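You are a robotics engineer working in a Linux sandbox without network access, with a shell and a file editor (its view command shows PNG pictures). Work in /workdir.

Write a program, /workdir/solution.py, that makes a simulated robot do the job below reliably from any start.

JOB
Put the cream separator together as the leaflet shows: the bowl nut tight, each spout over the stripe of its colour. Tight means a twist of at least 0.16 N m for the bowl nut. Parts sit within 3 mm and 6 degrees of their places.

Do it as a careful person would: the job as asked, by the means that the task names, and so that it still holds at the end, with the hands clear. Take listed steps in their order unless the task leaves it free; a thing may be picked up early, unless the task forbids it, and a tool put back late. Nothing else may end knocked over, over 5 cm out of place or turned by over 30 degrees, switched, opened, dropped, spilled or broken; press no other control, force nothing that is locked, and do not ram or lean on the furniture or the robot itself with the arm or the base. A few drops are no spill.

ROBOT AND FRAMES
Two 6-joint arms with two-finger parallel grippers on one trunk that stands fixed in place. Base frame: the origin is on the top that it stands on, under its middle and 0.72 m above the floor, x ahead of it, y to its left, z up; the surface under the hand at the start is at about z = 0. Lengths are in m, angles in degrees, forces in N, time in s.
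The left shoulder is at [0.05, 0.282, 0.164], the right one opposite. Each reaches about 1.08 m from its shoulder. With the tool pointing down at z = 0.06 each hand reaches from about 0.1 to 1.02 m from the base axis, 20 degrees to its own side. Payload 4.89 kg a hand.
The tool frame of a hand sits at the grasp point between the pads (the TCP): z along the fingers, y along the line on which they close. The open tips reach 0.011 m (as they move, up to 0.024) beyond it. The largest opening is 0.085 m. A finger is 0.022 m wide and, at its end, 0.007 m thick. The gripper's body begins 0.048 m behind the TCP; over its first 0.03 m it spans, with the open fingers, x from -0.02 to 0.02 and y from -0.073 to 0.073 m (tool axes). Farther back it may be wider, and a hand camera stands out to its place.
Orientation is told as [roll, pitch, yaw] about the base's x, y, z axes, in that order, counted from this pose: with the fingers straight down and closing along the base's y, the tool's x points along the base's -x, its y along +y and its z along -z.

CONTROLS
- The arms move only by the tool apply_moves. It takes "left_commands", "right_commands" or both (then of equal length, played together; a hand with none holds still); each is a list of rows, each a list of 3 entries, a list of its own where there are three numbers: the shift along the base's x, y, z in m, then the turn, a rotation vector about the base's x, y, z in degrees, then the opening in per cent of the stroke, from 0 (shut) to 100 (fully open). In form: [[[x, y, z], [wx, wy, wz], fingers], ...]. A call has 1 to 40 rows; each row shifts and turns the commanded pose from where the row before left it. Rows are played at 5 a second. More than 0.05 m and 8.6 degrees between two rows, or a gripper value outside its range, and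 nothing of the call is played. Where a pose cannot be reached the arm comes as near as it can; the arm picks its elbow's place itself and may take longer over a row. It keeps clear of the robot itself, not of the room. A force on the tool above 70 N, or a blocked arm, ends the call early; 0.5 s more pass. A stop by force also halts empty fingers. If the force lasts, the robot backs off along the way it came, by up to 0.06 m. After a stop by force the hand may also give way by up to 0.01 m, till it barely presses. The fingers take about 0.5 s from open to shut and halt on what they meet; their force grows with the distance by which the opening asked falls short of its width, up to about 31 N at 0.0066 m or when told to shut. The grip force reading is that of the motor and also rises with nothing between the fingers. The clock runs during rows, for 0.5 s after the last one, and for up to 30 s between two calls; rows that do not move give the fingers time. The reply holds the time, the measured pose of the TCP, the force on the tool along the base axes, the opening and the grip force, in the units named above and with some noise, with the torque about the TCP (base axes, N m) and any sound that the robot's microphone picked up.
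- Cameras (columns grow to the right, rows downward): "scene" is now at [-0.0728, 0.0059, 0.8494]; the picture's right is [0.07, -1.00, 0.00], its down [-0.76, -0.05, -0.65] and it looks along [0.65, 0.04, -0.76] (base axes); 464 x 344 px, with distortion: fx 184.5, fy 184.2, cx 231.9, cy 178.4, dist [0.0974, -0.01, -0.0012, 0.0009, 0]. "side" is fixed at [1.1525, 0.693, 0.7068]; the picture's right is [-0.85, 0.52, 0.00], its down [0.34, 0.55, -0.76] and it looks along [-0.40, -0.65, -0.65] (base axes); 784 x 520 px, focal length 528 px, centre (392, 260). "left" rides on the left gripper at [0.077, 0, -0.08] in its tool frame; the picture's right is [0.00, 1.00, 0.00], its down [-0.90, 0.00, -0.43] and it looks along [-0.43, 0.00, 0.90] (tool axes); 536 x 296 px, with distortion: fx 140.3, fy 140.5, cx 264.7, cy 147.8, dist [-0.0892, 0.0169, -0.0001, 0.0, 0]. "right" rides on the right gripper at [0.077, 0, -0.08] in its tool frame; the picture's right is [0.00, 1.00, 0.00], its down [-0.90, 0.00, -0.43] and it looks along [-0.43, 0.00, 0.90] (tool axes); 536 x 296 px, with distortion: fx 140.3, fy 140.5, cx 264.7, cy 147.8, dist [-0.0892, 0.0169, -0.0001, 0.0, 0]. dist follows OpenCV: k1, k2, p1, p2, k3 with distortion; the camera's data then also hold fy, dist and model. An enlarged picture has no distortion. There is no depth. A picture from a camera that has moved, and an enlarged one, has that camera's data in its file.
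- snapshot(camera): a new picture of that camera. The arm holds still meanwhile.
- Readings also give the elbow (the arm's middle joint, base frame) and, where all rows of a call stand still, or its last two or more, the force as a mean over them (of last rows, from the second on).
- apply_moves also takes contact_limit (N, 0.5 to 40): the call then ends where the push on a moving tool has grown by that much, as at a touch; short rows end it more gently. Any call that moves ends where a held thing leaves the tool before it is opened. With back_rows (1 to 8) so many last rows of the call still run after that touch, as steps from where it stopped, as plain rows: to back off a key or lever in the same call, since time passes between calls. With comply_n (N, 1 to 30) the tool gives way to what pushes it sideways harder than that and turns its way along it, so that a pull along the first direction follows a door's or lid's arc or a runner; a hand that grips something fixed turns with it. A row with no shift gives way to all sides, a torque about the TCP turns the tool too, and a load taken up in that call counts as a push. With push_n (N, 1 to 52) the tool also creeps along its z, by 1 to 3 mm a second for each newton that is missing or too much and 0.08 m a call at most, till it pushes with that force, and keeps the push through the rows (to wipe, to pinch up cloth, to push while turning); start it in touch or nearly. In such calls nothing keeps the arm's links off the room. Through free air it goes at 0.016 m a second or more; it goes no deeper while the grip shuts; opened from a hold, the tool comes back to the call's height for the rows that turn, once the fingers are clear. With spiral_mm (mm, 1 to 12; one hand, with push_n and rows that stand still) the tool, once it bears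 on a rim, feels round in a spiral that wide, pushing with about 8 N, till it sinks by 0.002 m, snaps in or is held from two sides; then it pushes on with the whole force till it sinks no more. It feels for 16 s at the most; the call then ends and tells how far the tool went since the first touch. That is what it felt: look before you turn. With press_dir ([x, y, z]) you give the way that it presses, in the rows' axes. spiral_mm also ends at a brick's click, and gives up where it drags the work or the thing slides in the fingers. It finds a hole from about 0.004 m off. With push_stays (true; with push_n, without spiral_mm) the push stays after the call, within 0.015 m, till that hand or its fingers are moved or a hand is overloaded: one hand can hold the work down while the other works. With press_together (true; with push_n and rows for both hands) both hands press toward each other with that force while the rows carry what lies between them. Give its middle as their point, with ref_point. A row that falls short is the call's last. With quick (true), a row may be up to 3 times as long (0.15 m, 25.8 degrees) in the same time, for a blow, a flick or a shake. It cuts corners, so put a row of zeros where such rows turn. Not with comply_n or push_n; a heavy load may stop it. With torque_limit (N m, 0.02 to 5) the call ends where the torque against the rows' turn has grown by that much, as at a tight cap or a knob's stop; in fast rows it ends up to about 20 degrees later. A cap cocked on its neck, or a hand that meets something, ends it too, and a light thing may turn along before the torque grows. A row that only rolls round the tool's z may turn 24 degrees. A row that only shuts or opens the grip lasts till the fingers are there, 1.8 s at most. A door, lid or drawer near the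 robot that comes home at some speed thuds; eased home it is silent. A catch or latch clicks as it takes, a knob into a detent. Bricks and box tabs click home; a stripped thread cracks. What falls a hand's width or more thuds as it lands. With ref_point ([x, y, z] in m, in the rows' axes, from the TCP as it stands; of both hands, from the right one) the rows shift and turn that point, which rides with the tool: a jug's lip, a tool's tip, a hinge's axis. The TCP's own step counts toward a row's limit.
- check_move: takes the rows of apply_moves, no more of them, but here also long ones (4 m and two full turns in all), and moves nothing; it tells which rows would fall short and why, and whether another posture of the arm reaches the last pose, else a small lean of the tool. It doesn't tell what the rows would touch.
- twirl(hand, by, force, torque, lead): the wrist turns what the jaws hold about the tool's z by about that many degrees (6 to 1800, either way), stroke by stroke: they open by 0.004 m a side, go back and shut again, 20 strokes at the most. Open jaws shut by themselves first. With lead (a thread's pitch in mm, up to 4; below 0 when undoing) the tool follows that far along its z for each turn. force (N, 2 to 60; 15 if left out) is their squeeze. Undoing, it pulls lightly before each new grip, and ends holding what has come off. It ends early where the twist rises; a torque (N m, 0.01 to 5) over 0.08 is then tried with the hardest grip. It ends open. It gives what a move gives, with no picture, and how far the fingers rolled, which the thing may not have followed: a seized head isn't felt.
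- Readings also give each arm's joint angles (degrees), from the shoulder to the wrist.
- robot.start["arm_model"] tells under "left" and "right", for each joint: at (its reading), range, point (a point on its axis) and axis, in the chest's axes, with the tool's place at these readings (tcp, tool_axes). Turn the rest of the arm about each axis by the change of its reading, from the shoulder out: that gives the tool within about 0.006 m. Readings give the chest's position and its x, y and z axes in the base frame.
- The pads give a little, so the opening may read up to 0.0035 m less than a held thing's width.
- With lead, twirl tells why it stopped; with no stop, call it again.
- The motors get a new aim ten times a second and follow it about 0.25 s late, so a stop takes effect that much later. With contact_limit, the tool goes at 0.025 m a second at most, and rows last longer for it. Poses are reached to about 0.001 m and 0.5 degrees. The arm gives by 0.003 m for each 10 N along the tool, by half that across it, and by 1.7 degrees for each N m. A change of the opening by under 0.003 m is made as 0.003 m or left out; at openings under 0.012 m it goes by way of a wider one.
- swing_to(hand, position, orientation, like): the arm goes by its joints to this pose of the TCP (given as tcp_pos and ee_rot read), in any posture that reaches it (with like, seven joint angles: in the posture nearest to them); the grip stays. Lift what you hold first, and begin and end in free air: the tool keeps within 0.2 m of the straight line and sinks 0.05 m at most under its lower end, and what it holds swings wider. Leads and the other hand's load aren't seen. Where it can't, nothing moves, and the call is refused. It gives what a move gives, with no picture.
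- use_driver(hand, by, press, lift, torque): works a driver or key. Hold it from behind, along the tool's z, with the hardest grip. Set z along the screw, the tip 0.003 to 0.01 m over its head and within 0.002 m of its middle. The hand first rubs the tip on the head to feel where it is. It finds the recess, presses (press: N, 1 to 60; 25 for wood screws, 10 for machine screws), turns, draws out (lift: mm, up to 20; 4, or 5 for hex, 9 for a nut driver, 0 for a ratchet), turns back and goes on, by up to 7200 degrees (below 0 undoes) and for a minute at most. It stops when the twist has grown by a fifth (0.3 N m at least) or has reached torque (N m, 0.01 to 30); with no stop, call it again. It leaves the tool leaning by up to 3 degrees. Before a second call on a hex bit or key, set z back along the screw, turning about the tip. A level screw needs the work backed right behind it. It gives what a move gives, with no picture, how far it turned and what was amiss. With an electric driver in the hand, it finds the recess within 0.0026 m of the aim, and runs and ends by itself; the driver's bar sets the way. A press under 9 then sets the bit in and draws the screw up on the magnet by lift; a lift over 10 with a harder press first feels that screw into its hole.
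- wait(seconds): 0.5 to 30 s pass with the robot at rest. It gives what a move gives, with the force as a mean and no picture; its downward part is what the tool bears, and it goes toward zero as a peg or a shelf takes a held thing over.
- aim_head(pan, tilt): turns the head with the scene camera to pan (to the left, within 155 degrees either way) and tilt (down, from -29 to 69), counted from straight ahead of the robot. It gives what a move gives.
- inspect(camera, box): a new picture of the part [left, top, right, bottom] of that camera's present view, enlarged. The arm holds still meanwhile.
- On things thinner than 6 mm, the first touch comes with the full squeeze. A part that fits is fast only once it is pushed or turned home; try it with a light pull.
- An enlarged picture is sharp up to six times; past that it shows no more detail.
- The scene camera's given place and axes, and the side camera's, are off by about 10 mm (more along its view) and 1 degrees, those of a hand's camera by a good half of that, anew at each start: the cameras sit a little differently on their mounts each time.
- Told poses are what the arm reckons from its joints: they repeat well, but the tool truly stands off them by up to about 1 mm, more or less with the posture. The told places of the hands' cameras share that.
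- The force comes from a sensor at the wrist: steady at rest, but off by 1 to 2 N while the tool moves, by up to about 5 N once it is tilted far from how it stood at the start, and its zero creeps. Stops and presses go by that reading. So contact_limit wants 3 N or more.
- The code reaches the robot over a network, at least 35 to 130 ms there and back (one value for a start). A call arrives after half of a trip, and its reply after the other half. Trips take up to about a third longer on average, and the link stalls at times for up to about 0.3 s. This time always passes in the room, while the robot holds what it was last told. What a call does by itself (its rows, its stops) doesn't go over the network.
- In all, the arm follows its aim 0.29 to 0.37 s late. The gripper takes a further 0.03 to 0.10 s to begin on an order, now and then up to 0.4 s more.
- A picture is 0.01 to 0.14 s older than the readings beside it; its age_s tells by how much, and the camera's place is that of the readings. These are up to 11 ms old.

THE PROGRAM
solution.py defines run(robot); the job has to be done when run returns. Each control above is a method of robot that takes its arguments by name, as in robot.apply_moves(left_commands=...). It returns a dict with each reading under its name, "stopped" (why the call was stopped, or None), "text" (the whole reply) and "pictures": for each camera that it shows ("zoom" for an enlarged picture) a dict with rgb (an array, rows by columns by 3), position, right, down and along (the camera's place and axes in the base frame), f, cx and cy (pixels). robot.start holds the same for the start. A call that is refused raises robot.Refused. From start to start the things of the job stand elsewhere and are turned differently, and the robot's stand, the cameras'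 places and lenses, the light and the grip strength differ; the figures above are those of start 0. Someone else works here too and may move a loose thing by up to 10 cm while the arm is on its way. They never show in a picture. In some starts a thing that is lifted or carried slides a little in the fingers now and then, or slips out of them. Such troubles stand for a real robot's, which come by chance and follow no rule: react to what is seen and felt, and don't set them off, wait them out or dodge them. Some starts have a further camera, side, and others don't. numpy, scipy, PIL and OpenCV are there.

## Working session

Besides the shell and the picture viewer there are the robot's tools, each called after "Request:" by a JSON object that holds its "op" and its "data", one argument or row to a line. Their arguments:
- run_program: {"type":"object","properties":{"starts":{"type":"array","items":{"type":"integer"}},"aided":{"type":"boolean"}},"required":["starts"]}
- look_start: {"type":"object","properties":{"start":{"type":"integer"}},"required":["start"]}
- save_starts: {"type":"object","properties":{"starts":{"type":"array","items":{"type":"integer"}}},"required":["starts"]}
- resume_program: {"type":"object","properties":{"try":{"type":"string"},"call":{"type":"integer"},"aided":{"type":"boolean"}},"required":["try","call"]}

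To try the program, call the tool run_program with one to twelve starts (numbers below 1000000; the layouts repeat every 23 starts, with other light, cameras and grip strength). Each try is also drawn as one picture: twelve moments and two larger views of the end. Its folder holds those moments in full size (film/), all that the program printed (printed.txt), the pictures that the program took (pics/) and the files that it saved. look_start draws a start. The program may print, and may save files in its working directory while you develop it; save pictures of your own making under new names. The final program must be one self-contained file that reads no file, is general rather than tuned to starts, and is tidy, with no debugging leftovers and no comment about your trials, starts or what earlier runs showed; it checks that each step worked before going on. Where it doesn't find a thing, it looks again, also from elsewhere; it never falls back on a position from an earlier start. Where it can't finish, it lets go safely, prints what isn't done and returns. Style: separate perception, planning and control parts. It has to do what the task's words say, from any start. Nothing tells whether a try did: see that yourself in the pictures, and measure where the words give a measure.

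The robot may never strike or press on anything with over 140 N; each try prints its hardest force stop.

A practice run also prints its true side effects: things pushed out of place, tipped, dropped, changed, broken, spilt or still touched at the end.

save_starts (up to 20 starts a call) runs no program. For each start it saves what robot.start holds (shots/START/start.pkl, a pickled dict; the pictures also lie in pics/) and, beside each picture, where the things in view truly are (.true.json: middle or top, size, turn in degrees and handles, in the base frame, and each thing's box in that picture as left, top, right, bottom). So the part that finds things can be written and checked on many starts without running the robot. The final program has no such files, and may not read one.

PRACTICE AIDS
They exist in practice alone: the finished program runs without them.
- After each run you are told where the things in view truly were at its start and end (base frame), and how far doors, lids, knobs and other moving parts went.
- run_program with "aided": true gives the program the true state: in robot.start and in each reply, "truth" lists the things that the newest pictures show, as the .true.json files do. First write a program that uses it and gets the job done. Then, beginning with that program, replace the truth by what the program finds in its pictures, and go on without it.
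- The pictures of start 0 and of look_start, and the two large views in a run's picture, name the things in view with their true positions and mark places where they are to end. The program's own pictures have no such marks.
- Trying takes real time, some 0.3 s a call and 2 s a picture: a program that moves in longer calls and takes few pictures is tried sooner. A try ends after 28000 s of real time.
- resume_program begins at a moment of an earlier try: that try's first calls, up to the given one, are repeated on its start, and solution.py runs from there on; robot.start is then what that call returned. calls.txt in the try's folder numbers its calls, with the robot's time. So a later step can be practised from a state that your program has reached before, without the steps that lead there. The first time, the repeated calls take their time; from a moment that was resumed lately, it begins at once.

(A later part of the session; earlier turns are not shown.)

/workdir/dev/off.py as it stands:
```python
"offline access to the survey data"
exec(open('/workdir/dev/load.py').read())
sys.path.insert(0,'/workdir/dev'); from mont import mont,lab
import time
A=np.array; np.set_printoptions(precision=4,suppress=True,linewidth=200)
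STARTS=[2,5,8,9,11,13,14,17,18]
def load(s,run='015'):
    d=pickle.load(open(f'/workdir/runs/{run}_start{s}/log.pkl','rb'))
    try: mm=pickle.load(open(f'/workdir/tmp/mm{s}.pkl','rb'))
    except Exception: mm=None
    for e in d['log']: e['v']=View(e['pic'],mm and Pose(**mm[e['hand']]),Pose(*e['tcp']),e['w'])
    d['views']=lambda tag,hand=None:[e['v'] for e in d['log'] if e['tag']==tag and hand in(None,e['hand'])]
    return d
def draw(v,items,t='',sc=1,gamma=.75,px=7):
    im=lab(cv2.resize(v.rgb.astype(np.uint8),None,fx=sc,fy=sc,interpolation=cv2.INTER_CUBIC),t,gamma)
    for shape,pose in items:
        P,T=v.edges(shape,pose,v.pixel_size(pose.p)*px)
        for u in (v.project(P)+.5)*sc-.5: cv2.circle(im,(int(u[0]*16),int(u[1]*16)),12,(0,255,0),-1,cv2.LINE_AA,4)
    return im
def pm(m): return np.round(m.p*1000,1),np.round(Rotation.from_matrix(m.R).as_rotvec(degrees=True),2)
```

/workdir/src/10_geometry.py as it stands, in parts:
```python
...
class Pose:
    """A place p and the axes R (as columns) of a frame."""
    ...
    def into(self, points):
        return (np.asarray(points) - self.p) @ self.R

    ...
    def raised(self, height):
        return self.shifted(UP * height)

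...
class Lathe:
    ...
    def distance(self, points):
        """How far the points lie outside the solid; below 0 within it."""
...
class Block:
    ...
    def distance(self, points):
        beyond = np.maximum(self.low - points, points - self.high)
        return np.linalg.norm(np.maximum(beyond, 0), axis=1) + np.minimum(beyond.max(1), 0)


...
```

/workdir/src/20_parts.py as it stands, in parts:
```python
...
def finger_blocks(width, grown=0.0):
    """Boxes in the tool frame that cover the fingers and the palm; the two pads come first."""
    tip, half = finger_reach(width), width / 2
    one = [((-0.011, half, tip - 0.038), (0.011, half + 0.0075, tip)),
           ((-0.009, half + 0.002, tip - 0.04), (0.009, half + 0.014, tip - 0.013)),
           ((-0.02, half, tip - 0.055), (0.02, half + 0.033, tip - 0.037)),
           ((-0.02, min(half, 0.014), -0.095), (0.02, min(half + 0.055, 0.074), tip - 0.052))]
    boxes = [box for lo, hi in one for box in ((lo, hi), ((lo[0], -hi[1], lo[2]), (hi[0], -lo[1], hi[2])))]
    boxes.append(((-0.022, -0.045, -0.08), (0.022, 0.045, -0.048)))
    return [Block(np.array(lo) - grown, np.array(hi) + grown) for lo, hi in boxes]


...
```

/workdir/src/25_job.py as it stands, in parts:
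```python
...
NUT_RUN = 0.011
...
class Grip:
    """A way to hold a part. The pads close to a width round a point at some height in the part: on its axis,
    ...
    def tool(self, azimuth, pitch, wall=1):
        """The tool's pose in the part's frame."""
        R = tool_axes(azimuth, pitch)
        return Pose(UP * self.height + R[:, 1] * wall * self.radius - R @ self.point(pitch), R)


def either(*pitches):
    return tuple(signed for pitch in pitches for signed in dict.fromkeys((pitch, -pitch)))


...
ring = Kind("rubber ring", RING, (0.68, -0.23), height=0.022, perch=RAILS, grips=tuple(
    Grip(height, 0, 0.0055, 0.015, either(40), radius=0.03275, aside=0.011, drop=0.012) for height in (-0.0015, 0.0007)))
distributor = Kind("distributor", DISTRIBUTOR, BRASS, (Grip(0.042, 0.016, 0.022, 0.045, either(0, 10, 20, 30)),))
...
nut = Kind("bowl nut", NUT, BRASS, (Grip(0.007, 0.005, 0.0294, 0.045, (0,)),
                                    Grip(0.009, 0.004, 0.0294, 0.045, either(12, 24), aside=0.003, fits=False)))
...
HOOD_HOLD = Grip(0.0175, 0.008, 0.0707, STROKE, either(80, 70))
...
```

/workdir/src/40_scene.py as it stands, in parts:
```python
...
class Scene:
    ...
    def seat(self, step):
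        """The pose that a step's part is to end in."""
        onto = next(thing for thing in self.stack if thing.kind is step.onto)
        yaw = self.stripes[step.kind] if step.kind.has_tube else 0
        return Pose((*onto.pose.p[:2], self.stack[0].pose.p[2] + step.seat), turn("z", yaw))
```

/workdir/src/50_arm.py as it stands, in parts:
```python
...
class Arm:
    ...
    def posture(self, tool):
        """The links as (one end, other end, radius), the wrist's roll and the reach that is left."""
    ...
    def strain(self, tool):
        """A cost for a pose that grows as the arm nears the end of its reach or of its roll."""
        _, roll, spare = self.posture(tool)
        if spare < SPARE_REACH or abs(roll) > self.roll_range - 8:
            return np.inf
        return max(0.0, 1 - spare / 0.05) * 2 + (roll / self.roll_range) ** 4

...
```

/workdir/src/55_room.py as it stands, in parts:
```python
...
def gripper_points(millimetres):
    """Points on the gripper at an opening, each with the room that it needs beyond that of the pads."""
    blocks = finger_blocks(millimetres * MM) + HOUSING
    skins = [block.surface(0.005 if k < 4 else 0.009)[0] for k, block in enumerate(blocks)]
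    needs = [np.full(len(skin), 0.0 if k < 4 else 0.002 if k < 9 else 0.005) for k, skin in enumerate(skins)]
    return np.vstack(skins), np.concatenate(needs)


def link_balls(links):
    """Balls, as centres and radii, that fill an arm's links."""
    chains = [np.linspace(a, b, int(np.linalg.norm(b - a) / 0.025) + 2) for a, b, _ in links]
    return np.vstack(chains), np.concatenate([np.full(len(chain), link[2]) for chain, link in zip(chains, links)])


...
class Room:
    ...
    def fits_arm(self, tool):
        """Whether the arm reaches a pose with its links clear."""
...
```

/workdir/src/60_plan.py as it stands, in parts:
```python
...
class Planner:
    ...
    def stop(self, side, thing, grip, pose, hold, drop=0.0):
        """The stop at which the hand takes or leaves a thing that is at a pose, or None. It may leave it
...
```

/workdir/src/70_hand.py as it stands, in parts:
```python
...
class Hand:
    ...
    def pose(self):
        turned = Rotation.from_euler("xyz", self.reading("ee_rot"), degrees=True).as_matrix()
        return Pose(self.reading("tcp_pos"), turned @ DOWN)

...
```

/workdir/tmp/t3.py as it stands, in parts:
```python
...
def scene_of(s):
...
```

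```bash
cd /workdir && cat tmp/o1.txt | tail -2 | cut -c1-1500; cat > tmp/t4.py <<'E'
import sys; sys.argv=sys.argv[:1]
exec(open('/workdir/tmp/t3.py').read())
from collections import Counter
def why(pl,side,th,grip,pose,hold,drop=0):
    room=pl.room(side,th); tool=(pose*hold).raised(drop); links,roll,spare=room.arm.posture(tool)
    if spare<SPARE_REACH or abs(roll)>162: return 'reach'
    c,r=link_balls(links)
    for sh,p in room.solids:
        if (sh.distance(p.into(c))-r-.004).min()<0: return 'link:'+nm(sh)
    if not room.fits_arm(tool): return 'other'
    for w in (grip.opening,grip.width):
        P,N=gripper_points(round(w/MM)); P=tool.out(P)
        for sh,p in room.solids:
            d=sh.distance(p.into(P))-N
            if d.min()<CLOSE: return f'grip:{nm(sh)}:{d.min()*1000:.0f}:need{N[d.argmin()]*1000:.0f}'
    return 'ok' if pl.stop(side,th,grip,pose,hold,drop) else 'hover/floor'
def nm(sh): return [k for k,v in globals().items() if v is sh and k.isupper()][:1].__repr__()
def table(pl,th,pose,drop=0,sides=OTHER):
    for side in sides:
        for c,g,pitch,holds in pl.holds(th.kind,None): print(side,g.height,pitch,dict(Counter(why(pl,side,th,g,pose,h,drop) for h in holds)))
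def upto(sc,kind,n=0):
    for st in STEPS:
        if st.kind is kind:
            if n==0: return st
            n-=1
        th=min((x for x in sc.loose if x.kind is st.kind),key=lambda x:gap(x.pose.p,sc.stack[0].pose.p)); sc.loose.remove(th); th.pose=sc.seat(st).raised(-NUT_RUN*bool(st.screw)); sc.stack.append(th)
get=lambda sc,k:[t for t in sc.loose if t.kind is k][0]
E
cat > tmp/t5.py <<'E'
exec(open('/workdir/tmp/t4.py').read())
sc,pl=scene_of(13); st=upto(sc,ring); th=get(sc,ring); table(pl,th,th.pose,0,['right']); table(pl,th,sc.seat(st),.012,['right'])
sc,pl=scene_of(17); st=upto(sc,disc,7); th=get(sc,disc); print(th.pose.p); table(pl,th,th.pose,0,['right'])
sc,pl=scene_of(9); st=upto(sc,tin_float); th=get(sc,tin_float); print(th.pose.p); table(pl,th,th.pose)
E
python3 tmp/t5.py
```

```text
start 2 [ 0.721 -0.111  0.01 ] parks [True, True]
    foot r y15>15 p-0 c0.0,0.0 0s | ring NONE 9s | distributor r y15>15 p-0 c0.0,0.0 0s | disc r y0>0 p0 c0.0,1.9 12s | disc r y0>0 p10 c0.0,1.7 9s | disc r y0>0 p-0 c0.0,1.5 10s | disc r y0>0 p-0 c0.0,1.4 10s | disc r y0>0 p20 c0.0,0.7 4s | disc r y-75>-60 p20 c0.0,0.5 3s | disc r y-60>-60 p20 c0.0,0.5 3s | disc NONE 1s | cone r y0>0 p0 c0.0,0.0 1s | hood r y0>0 p0 c0.0,0.0 1s | nut r y15>15 p0 c0.0,0.0 0s | TIGHT None 0s | spout r y60>-30 p-10 c0.0,0.9 12s | spout l y-30>-30 p20 c0.0,0.0 1s | chamber l y75>60 p-20 c0.0,0.0 0s | float l y-45>-45 p28 c0.0,0.0 0s | tank l y-30>-30 p10 c0.0,0.0 0s | stopper l y22>0 p-37>45 c0.0,0.0 1s
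right -0.0015 40 {"link:['LEAFLET']": 8, 'ok': 4, "grip:['RAILS']:-1:need0": 1, "grip:['RAILS']:-2:need0": 5, 'reach': 4, "grip:['HOOD']:-6:need5": 2}
right -0.0015 40 {"link:['LEAFLET']": 9, "grip:['RAILS']:-2:need0": 2, 'ok': 3, "grip:['RAILS']:-1:need0": 4, 'reach': 4, "grip:['HOOD']:-6:need5": 2}
right -0.0015 -40 {"grip:['RAILS']:-1:need0": 8, "grip:['HOOD']:-6:need5": 2, "link:['LEAFLET']": 7, 'reach': 2, "grip:['RAILS']:-2:need0": 2, 'ok': 3}
right -0.0015 -40 {"grip:['RAILS']:-2:need0": 9, 'ok': 4, "grip:['HOOD']:-6:need5": 2, "link:['LEAFLET']": 6, 'reach': 2, "grip:['RAILS']:-1:need0": 1}
right 0.0007 40 {"link:['LEAFLET']": 8, 'ok': 4, "grip:['RAILS']:1:need0": 6, 'reach': 4, "grip:['HOOD']:-6:need5": 2}
right 0.0007 40 {"link:['LEAFLET']": 9, "grip:['RAILS']:1:need0": 6, 'ok': 3, 'reach': 4, "grip:['HOOD']:-6:need5": 2}
right 0.0007 -40 {"grip:['RAILS']:1:need0": 10, "grip:['HOOD']:-6:need5": 1, "grip:['HOOD']:-5:need5": 1, "link:['LEAFLET']": 7, 'reach': 2, 'ok': 3}
right 0.0007 -40 {"grip:['RAILS']:1:need0": 10, 'ok': 4, "grip:['HOOD']:-5:need5": 2, "link:['LEAFLET']": 6, 'reach': 2}
right -0.0015 40 {"grip:['FOOT']:-7:need2": 16, 'reach': 8}
right -0.0015 40 {"grip:['FOOT']:-7:need2": 16, 'reach': 8}
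right -0.0015 -40 {'reach': 10, "grip:['FOOT']:-7:need2": 14}
right -0.0015 -40 {'reach': 10, "grip:['FOOT']:-7:need2": 14}
right 0.0007 40 {"grip:['FOOT']:-7:need2": 16, 'reach': 8}
right 0.0007 40 {"grip:['FOOT']:-7:need2": 16, 'reach': 8}
right 0.0007 -40 {'reach': 10, "grip:['FOOT']:-7:need2": 14}
right 0.0007 -40 {'reach': 10, "grip:['FOOT']:-7:need2": 14}
[ 0.9217 -0.5354  0.022 ]
right 0.001 0 {"link:['LEAFLET']": 21, 'reach': 3}
right 0.001 10 {"link:['DASHER_BLADES']": 10, "link:['LEAFLET']": 10, 'reach': 4}
right 0.001 -10 {'reach': 7, "link:['LEAFLET']": 10, "link:['DASHER_BLADES']": 7}
right 0.001 20 {"link:['DASHER_BLADES']": 10, "link:['LEAFLET']": 6, 'reach': 8}
right 0.001 -20 {'reach': 11, "link:['LEAFLET']": 6, "link:['DASHER_BLADES']": 7}
right 0.001 30 {"link:['DASHER_BLADES']": 10, "link:['LEAFLET']": 4, 'reach': 10}
right 0.001 -30 {'reach': 13, "link:['LEAFLET']": 4, "link:['DASHER_BLADES']": 7}
[ 0.9562 -0.1516  0.01  ]
left 0.0215 0 {'reach': 24}
left 0.0215 10 {'reach': 24}
left 0.0215 -10 {'reach': 24}
left 0.0215 20 {'reach': 24}
left 0.0215 -20 {'reach': 24}
left 0.0215 28 {'reach': 24}
left 0.0215 -28 {'reach': 24}
right 0.0215 0 {'reach': 24}
right 0.0215 10 {"link:['LEAFLET']": 7, 'reach': 17}
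right 0.0215 -10 {'reach': 19, "link:['LEAFLET']": 5}
right 0.0215 20 {"link:['CREAM_SPOUT']": 3, "link:['CHAMBER']": 4, "link:['LEAFLET']": 2, 'reach': 15}
right 0.0215 -20 {'reach': 17, "link:['LEAFLET']": 2, "link:['CHAMBER']": 4, "link:['CREAM_SPOUT']": 1}
right 0.0215 28 {"link:['FOOT']": 6, "link:['CREAM_SPOUT']": 1, "link:['CHAMBER']": 1, "link:['LEAFLET']": 2, 'reach': 14}
right 0.0215 -28 {'reach': 16, "link:['LEAFLET']": 2, "link:['FOOT']": 4, "link:['CREAM_SPOUT']": 1, "link:['CHAMBER']": 1}
```

```bash
cd /workdir && python3 - <<'E'
p='src/20_parts.py'; s=open(p).read()
s=s.replace('''           ((-0.02, half, tip - 0.055), (0.02, half + 0.033, tip - 0.037)),
''','''           ((-0.02, half, tip - 0.055), (0.02, half + 0.018, tip - 0.037)),
           ((-0.014, half + 0.018, tip - 0.055), (0.014, half + 0.033, tip - 0.037)),
''')
open(p,'w').write(s)
p='src/55_room.py'; s=open(p).read()
s=s.replace("0.002 if k < 9 else 0.005","0.002 if k < 11 else 0.005")
open(p,'w').write(s)
p='src/25_job.py'; s=open(p).read()
s=s.replace("either(40), radius","either(48), radius")
open(p,'w').write(s)
E
cat > tmp/t5.py <<'E'
exec(open('/workdir/tmp/t4.py').read())
for s in (17,2,14,11,5,8,9,18,13):
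    sc,pl=scene_of(s); B=sc.stack[0].pose.p; arm=pl.arms['right']; leaf=sc.fixed[-1]; da=sc.keep_outs[-1]
    for off,z in (((.2,-.375),.023),((.115,-.375),.023),((-.065,-.375),.022)):
      out=[]
      for pitch in (0,20,30,40,50):
        best=(-9,)
        for az in range(-90,91,5):
            m=[]
            for up in (0,.10):
                tool=Pose(B*[1,1,0]+[*off,z+up])*Grip(0,.005,.058,.07,()).tool(az,pitch); links,roll,spare=arm.posture(tool); c,r=link_balls(links)
                m.append([(sh.distance(p.into(c))-r-.004).min() for sh,p in (leaf,da)]+[spare])
            m=np.min(m,0)
            if min(m[:2])>best[0] and m[2]>.008: best=(min(m[:2]),az,m)
        out.append(f'p{pitch}: '+(f'az{best[1]} {best[2][0]*1000:.0f}/{best[2][1]*1000:.0f}' if len(best)>1 else '-'))
      print(s,np.round(B[:2],2),off,' | '.join(out))
sc,pl=scene_of(13); upto(sc,milk_spout); n,h=sc.stack[-1],sc.stack[-2]; n.pose=n.pose.raised(NUT_RUN)
hold = nut.grips[0].tool(0, 0); t=pl.stop('right',n,nut.grips[0],Pose(n.pose.p),hold); print(t)
room=pl.room('left',None,other=t.tool.raised(-NUT_RUN))
for az in range(-90,1,15):
  for pitch in (80,70,-70):
    tool=Pose(h.pose.p)*HOOD_HOLD.tool(az,pitch); P,N=gripper_points(85); P=tool.out(P); c,r=link_balls(room.arm.posture(tool)[0])
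    print(az,pitch,room.arm.strain(tool),room.fits_arm(tool),[(nm(sh),round(1000*(sh.distance(p.into(P))-N).min())) for sh,p in room.solids if (sh.distance(p.into(P))-N).min()<.004],[nm(sh) for sh,p in room.solids if (sh.distance(p.into(c))-r).min()<.004])
E
python3 tmp/t5.py
```

```text
17 [ 0.72 -0.16] (0.2, -0.375) p0: az-90 -10/-14 | p20: az-55 27/-5 | p30: az-65 23/-1 | p40: az-70 14/1 | p50: az-60 10/2
17 [ 0.72 -0.16] (0.115, -0.375) p0: az-90 57/-9 | p20: az-80 66/2 | p30: az-75 68/6 | p40: az-75 62/8 | p50: az-80 45/10
17 [ 0.72 -0.16] (-0.065, -0.375) p0: az-90 62/-15 | p20: az-90 48/3 | p30: az-90 43/10 | p40: az-90 39/15 | p50: az-90 35/20
2 [ 0.72 -0.11] (0.2, -0.375) p0: az-90 -2/-13 | p20: az-45 39/-4 | p30: az-55 38/-1 | p40: az-65 26/1 | p50: az-55 21/1
2 [ 0.72 -0.11] (0.115, -0.375) p0: az-90 64/-8 | p20: az-80 74/3 | p30: az-70 79/6 | p40: az-75 70/8 | p50: az-75 57/10
2 [ 0.72 -0.11] (-0.065, -0.375) p0: az-90 84/-12 | p20: az-90 65/6 | p30: az-90 61/12 | p40: az-90 55/18 | p50: az-90 46/23
14 [ 0.72 -0.11] (0.2, -0.375) p0: az-90 -11/-13 | p20: az-45 27/-5 | p30: az-55 26/-2 | p40: az-65 15/-0 | p50: az-60 7/0
14 [ 0.72 -0.11] (0.115, -0.375) p0: az-90 50/-9 | p20: az-85 57/2 | p30: az-70 66/5 | p40: az-70 60/7 | p50: az-75 46/9
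14 [ 0.72 -0.11] (-0.065, -0.375) p0: az-90 109/-13 | p20: az-90 85/4 | p30: az-90 79/11 | p40: az-90 71/17 | p50: az-85 34/22
11 [ 0.72 -0.11] (0.2, -0.375) p0: az-90 7/-13 | p20: az-45 47/-4 | p30: az-55 46/-1 | p40: az-65 32/1 | p50: az-55 26/1
11 [ 0.72 -0.11] (0.115, -0.375) p0: az-90 75/-8 | p20: az-80 83/3 | p30: az-70 87/6 | p40: az-75 77/8 | p50: az-75 63/10
11 [ 0.72 -0.11] (-0.065, -0.375) p0: az-90 42/-12 | p20: az-90 42/6 | p30: az-90 40/13 | p40: az-90 36/19 | p50: az-90 31/23
5 [ 0.72 -0.06] (0.2, -0.375) p0: az-5 2/2 | p20: az-45 40/11 | p30: az-55 39/13 | p40: az-45 41/15 | p50: az-35 33/13
5 [ 0.72 -0.06] (0.115, -0.375) p0: az-5 67/10 | p20: az-60 86/18 | p30: az-65 84/21 | p40: az-70 74/23 | p50: az-60 65/22
5 [ 0.72 -0.06] (-0.065, -0.375) p0: az-90 81/11 | p20: az-90 77/25 | p30: az-85 64/31 | p40: az-85 48/37 | p50: az-90 52/39
8 [ 0.72 -0.06] (0.2, -0.375) p0: az-5 17/2 | p20: az-50 55/11 | p30: az-50 60/13 | p40: az-45 58/14 | p50: az-40 46/12
8 [ 0.72 -0.06] (0.115, -0.375) p0: az-90 88/10 | p20: az-60 95/18 | p30: az-65 86/21 | p40: az-70 78/23 | p50: az-65 60/22
8 [ 0.72 -0.06] (-0.065, -0.375) p0: az-90 67/10 | p20: az-90 49/25 | p30: az-85 38/31 | p40: az-90 42/36 | p50: az-90 35/39
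9 [ 0.77 -0.21] (0.2, -0.375) p0: - | p20: az-30 24/19 | p30: az-40 32/24 | p40: az-45 28/26 | p50: az-35 23/23
9 [ 0.77 -0.21] (0.115, -0.375) p0: az-90 47/21 | p20: az-60 78/35 | p30: az-65 69/39 | p40: az-60 54/40 | p50: az-70 44/39
9 [ 0.77 -0.21] (-0.065, -0.375) p0: az-90 69/36 | p20: az-90 49/49 | p30: az-90 41/55 | p40: az-90 31/59 | p50: az-90 21/60
18 [ 0.77 -0.21] (0.2, -0.375) p0: - | p20: az-35 23/19 | p30: az-45 29/25 | p40: az-45 29/27 | p50: az-35 24/24
18 [ 0.77 -0.21] (0.115, -0.375) p0: az-90 47/22 | p20: az-60 77/36 | p30: az-55 65/39 | p40: az-65 56/40 | p50: az-70 44/39
18 [ 0.77 -0.21] (-0.065, -0.375) p0: az-90 63/36 | p20: az-90 48/49 | p30: az-90 40/55 | p40: az-90 31/59 | p50: az-90 22/60
13 [ 0.72 -0.01] (0.2, -0.375) p0: az-90 11/31 | p20: az-30 56/39 | p30: az-25 63/40 | p40: az-20 60/40 | p50: az-15 47/37
13 [ 0.72 -0.01] (0.115, -0.375) p0: az-90 80/40 | p20: az-55 96/46 | p30: az-60 87/48 | p40: az-50 66/48 | p50: az-60 62/46
13 [ 0.72 -0.01] (-0.065, -0.375) p0: az-90 55/45 | p20: az-90 58/56 | p30: az-90 57/61 | p40: az-90 54/64 | p50: az-90 52/66
Stop(tool=<__main__.Pose object at 0x7facac862270>, hover=<__main__.Pose object at 0x7facac861e50>, cost=np.float64(0.0))
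-90 80 inf False [("['MILK_SPOUT']", -7)] ["['TANK']"]
-90 70 inf False [("['MILK_SPOUT']", -7), ("['TURNING_HAND']", -2)] []
-90 -70 inf False [("['TURNING_HAND']", -33)] ["['TURNING_HAND']"]
-75 80 inf False [("['MILK_SPOUT']", -7)] ["['TANK']", "['HOLDER']"]
-75 70 0.003412397179769742 True [("['MILK_SPOUT']", -7), ("['TURNING_HAND']", -2)] []
-75 -70 inf False [("['TURNING_HAND']", -33)] ["['TURNING_HAND']"]
-60 80 2.7439601057528706e-05 False [] ["['TANK']", "['HOLDER']"]
-60 70 0.0003121706295517644 True [("['TURNING_HAND']", -2)] []
-60 -70 inf False [("['TURNING_HAND']", -33)] ["['TURNING_HAND']"]
-45 80 1.6097189900486022e-06 False [] []
-45 70 2.1108535478058814e-05 True [("['TURNING_HAND']", -2)] []
-45 -70 inf False [("['TURNING_HAND']", -33)] ["['TURNING_HAND']"]
-30 80 1.078666863862021e-08 False [] []
-30 70 1.4839310141974307e-07 True [("['TURNING_HAND']", -2)] []
-30 -70 inf False [("['TURNING_HAND']", -33)] ["['TURNING_HAND']"]
-15 80 2.4245766809505416e-08 False [] []
-15 70 3.336872077106519e-07 True [("['TURNING_HAND']", -2)] []
-15 -70 inf False [("['TURNING_HAND']", -33)] ["['TURNING_HAND']"]
0 80 2.0869334304807245e-06 False [] ["['LEAFLET']", "['STOPPER']"]
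0 70 2.7385563785891137e-05 False [("['TURNING_HAND']", -2)] ["['LEAFLET']"]
0 -70 inf False [("['TURNING_HAND']", -33)] []
```

```bash
cd /workdir && ls -la . src dev tmp && wc -l src/*.py
```

```text
.:
total 52
drwxr-xr-x  9 agent agent 4096 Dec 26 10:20 .
drwxr-xr-x 22 root  root  4096 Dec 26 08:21 ..
drwxr-xr-x  3 agent agent 4096 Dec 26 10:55 dev
-rw-r--r--  1 agent agent  668 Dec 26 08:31 m.py
drwxr-xr-x  2 agent agent 4096 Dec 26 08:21 pics
drwxr-xr-x 29 agent agent 4096 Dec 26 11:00 runs
drwxr-xr-x 21 agent agent 4096 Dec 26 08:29 shots
-rw-r--r--  1 agent agent 1118 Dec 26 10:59 solution.py
drwxr-xr-x  2 agent agent 4096 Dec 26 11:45 src
drwxr-xr-x  3 agent agent 4096 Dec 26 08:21 start0
drwxr-xr-x  2 agent agent 4096 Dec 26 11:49 tmp

dev:
total 80
drwxr-xr-x 3 agent agent 4096 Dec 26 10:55 .
drwxr-xr-x 9 agent agent 4096 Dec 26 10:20 ..
drwxr-xr-x 2 agent agent 4096 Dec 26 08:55 __pycache__
-rw-r--r-- 1 agent agent 3788 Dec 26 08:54 base.py
-rw-r--r-- 1 agent agent 3031 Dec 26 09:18 exp.py
-rw-r--r-- 1 agent agent 1066 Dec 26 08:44 g1.py
-rw-r--r-- 1 agent agent  979 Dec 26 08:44 g2.py
-rw-r--r-- 1 agent agent 2119 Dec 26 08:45 g3.py
-rw-r--r-- 1 agent agent 1640 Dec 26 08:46 g4.py
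-rw-r--r-- 1 agent agent 6316 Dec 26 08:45 geo.py
-rw-r--r-- 1 agent agent  584 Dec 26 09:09 l1.py
-rw-r--r-- 1 agent agent 1491 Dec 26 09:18 l2.py
-rwxr-xr-x 1 agent agent   65 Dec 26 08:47 last.sh
-rw-r--r-- 1 agent agent  114 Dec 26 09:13 load.py
-rw-r--r-- 1 agent agent  968 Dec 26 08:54 mont.py
-rw-r--r-- 1 agent agent 1120 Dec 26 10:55 off.py
-rw-r--r-- 1 agent agent  392 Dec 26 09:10 ov.py
-rw-r--r-- 1 agent agent 1614 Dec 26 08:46 prof0.py
-rw-r--r-- 1 agent agent 1278 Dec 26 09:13 t1.py

src:
total 92
drwxr-xr-x 2 agent agent  4096 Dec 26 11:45 .
drwxr-xr-x 9 agent agent  4096 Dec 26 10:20 ..
-rw-r--r-- 1 agent agent   272 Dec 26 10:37 00_head.py
-rw-r--r-- 1 agent agent  9566 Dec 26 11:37 10_geometry.py
-rw-r--r-- 1 agent agent  4694 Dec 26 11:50 20_parts.py
-rw-r--r-- 1 agent agent  5057 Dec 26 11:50 25_job.py
-rw-r--r-- 1 agent agent  8133 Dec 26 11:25 30_vision.py
-rw-r--r-- 1 agent agent  6219 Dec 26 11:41 35_fit.py
-rw-r--r-- 1 agent agent 11213 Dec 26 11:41 40_scene.py
-rw-r--r-- 1 agent agent  3754 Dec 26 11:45 50_arm.py
-rw-r--r-- 1 agent agent  6207 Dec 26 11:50 55_room.py
-rw-r--r-- 1 agent agent  8017 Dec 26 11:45 60_plan.py
-rw-r--r-- 1 agent agent  3521 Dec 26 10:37 70_hand.py

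tmp:
total 3240
drwxr-xr-x 2 agent agent    4096 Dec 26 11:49 .
drwxr-xr-x 9 agent agent    4096 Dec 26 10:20 ..
-rw-r--r-- 1 agent agent 1453718 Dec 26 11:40 a.png
-rw-r--r-- 1 agent agent 1596424 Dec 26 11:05 b.png
-rw-r--r-- 1 agent agent   23952 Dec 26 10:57 cand13.pkl
-rw-r--r-- 1 agent agent   29894 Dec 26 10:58 cand2.pkl
-rw-r--r-- 1 agent agent     507 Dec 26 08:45 mm.pkl
-rw-r--r-- 1 agent agent     507 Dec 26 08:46 mm0.pkl
-rw-r--r-- 1 agent agent     473 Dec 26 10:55 mm11.pkl
-rw-r--r-- 1 agent agent     473 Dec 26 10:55 mm13.pkl
-rw-r--r-- 1 agent agent     473 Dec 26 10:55 mm14.pkl
-rw-r--r-- 1 agent agent     473 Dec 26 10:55 mm17.pkl
-rw-r--r-- 1 agent agent     473 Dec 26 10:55 mm18.pkl
-rw-r--r-- 1 agent agent     473 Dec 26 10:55 mm2.pkl
-rw-r--r-- 1 agent agent     473 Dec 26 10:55 mm5.pkl
-rw-r--r-- 1 agent agent     473 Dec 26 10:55 mm8.pkl
-rw-r--r-- 1 agent agent     473 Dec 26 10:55 mm9.pkl
-rw-r--r-- 1 agent agent     288 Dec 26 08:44 mr.pkl
-rw-r--r-- 1 agent agent    1402 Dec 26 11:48 o1.txt
-rw-r--r-- 1 agent agent    3941 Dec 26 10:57 o2.txt
-rw-r--r-- 1 agent agent     449 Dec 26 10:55 q.py
-rw-r--r-- 1 agent agent    1001 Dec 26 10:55 q2.py
-rw-r--r-- 1 agent agent    1629 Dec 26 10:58 q3.py
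-rw-r--r-- 1 agent agent     839 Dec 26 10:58 q4.py
-rw-r--r-- 1 agent agent    1401 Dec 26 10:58 q5.py
-rw-r--r-- 1 agent agent     611 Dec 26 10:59 q6.py
-rw-r--r-- 1 agent agent    1162 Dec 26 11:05 q7.py
-rw-r--r-- 1 agent agent    1449 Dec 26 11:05 q8.py
-rw-r--r-- 1 agent agent     772 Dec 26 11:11 q9.py
-rw-r--r-- 1 agent agent    5987 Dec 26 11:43 scene11.pkl
-rw-r--r-- 1 agent agent    5987 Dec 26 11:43 scene13.pkl
-rw-r--r-- 1 agent agent    5987 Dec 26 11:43 scene14.pkl
-rw-r--r-- 1 agent agent    5987 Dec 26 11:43 scene17.pkl
-rw-r--r-- 1 agent agent    5987 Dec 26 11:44 scene18.pkl
-rw-r--r-- 1 agent agent    5987 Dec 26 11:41 scene2.pkl
-rw-r--r-- 1 agent agent    5987 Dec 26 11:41 scene5.pkl
-rw-r--r-- 1 agent agent    5987 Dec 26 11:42 scene8.pkl
-rw-r--r-- 1 agent agent    5987 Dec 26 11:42 scene9.pkl
-rw-r--r-- 1 agent agent    1155 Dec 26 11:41 t1.py
-rw-r--r-- 1 agent agent    1992 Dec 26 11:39 t2.py
-rw-r--r-- 1 agent agent    2057 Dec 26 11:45 t3.py
-rw-r--r-- 1 agent agent    1502 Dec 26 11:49 t4.py
-rw-r--r-- 1 agent agent    1622 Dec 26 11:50 t5.py
-rw-r--r-- 1 agent agent   12129 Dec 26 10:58 where.pkl
   10 src/00_head.py
  234 src/10_geometry.py
   71 src/20_parts.py
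  117 src/25_job.py
  146 src/30_vision.py
  118 src/35_fit.py
  222 src/40_scene.py
   65 src/50_arm.py
  122 src/55_room.py
  146 src/60_plan.py
   78 src/70_hand.py
 1329 total
```

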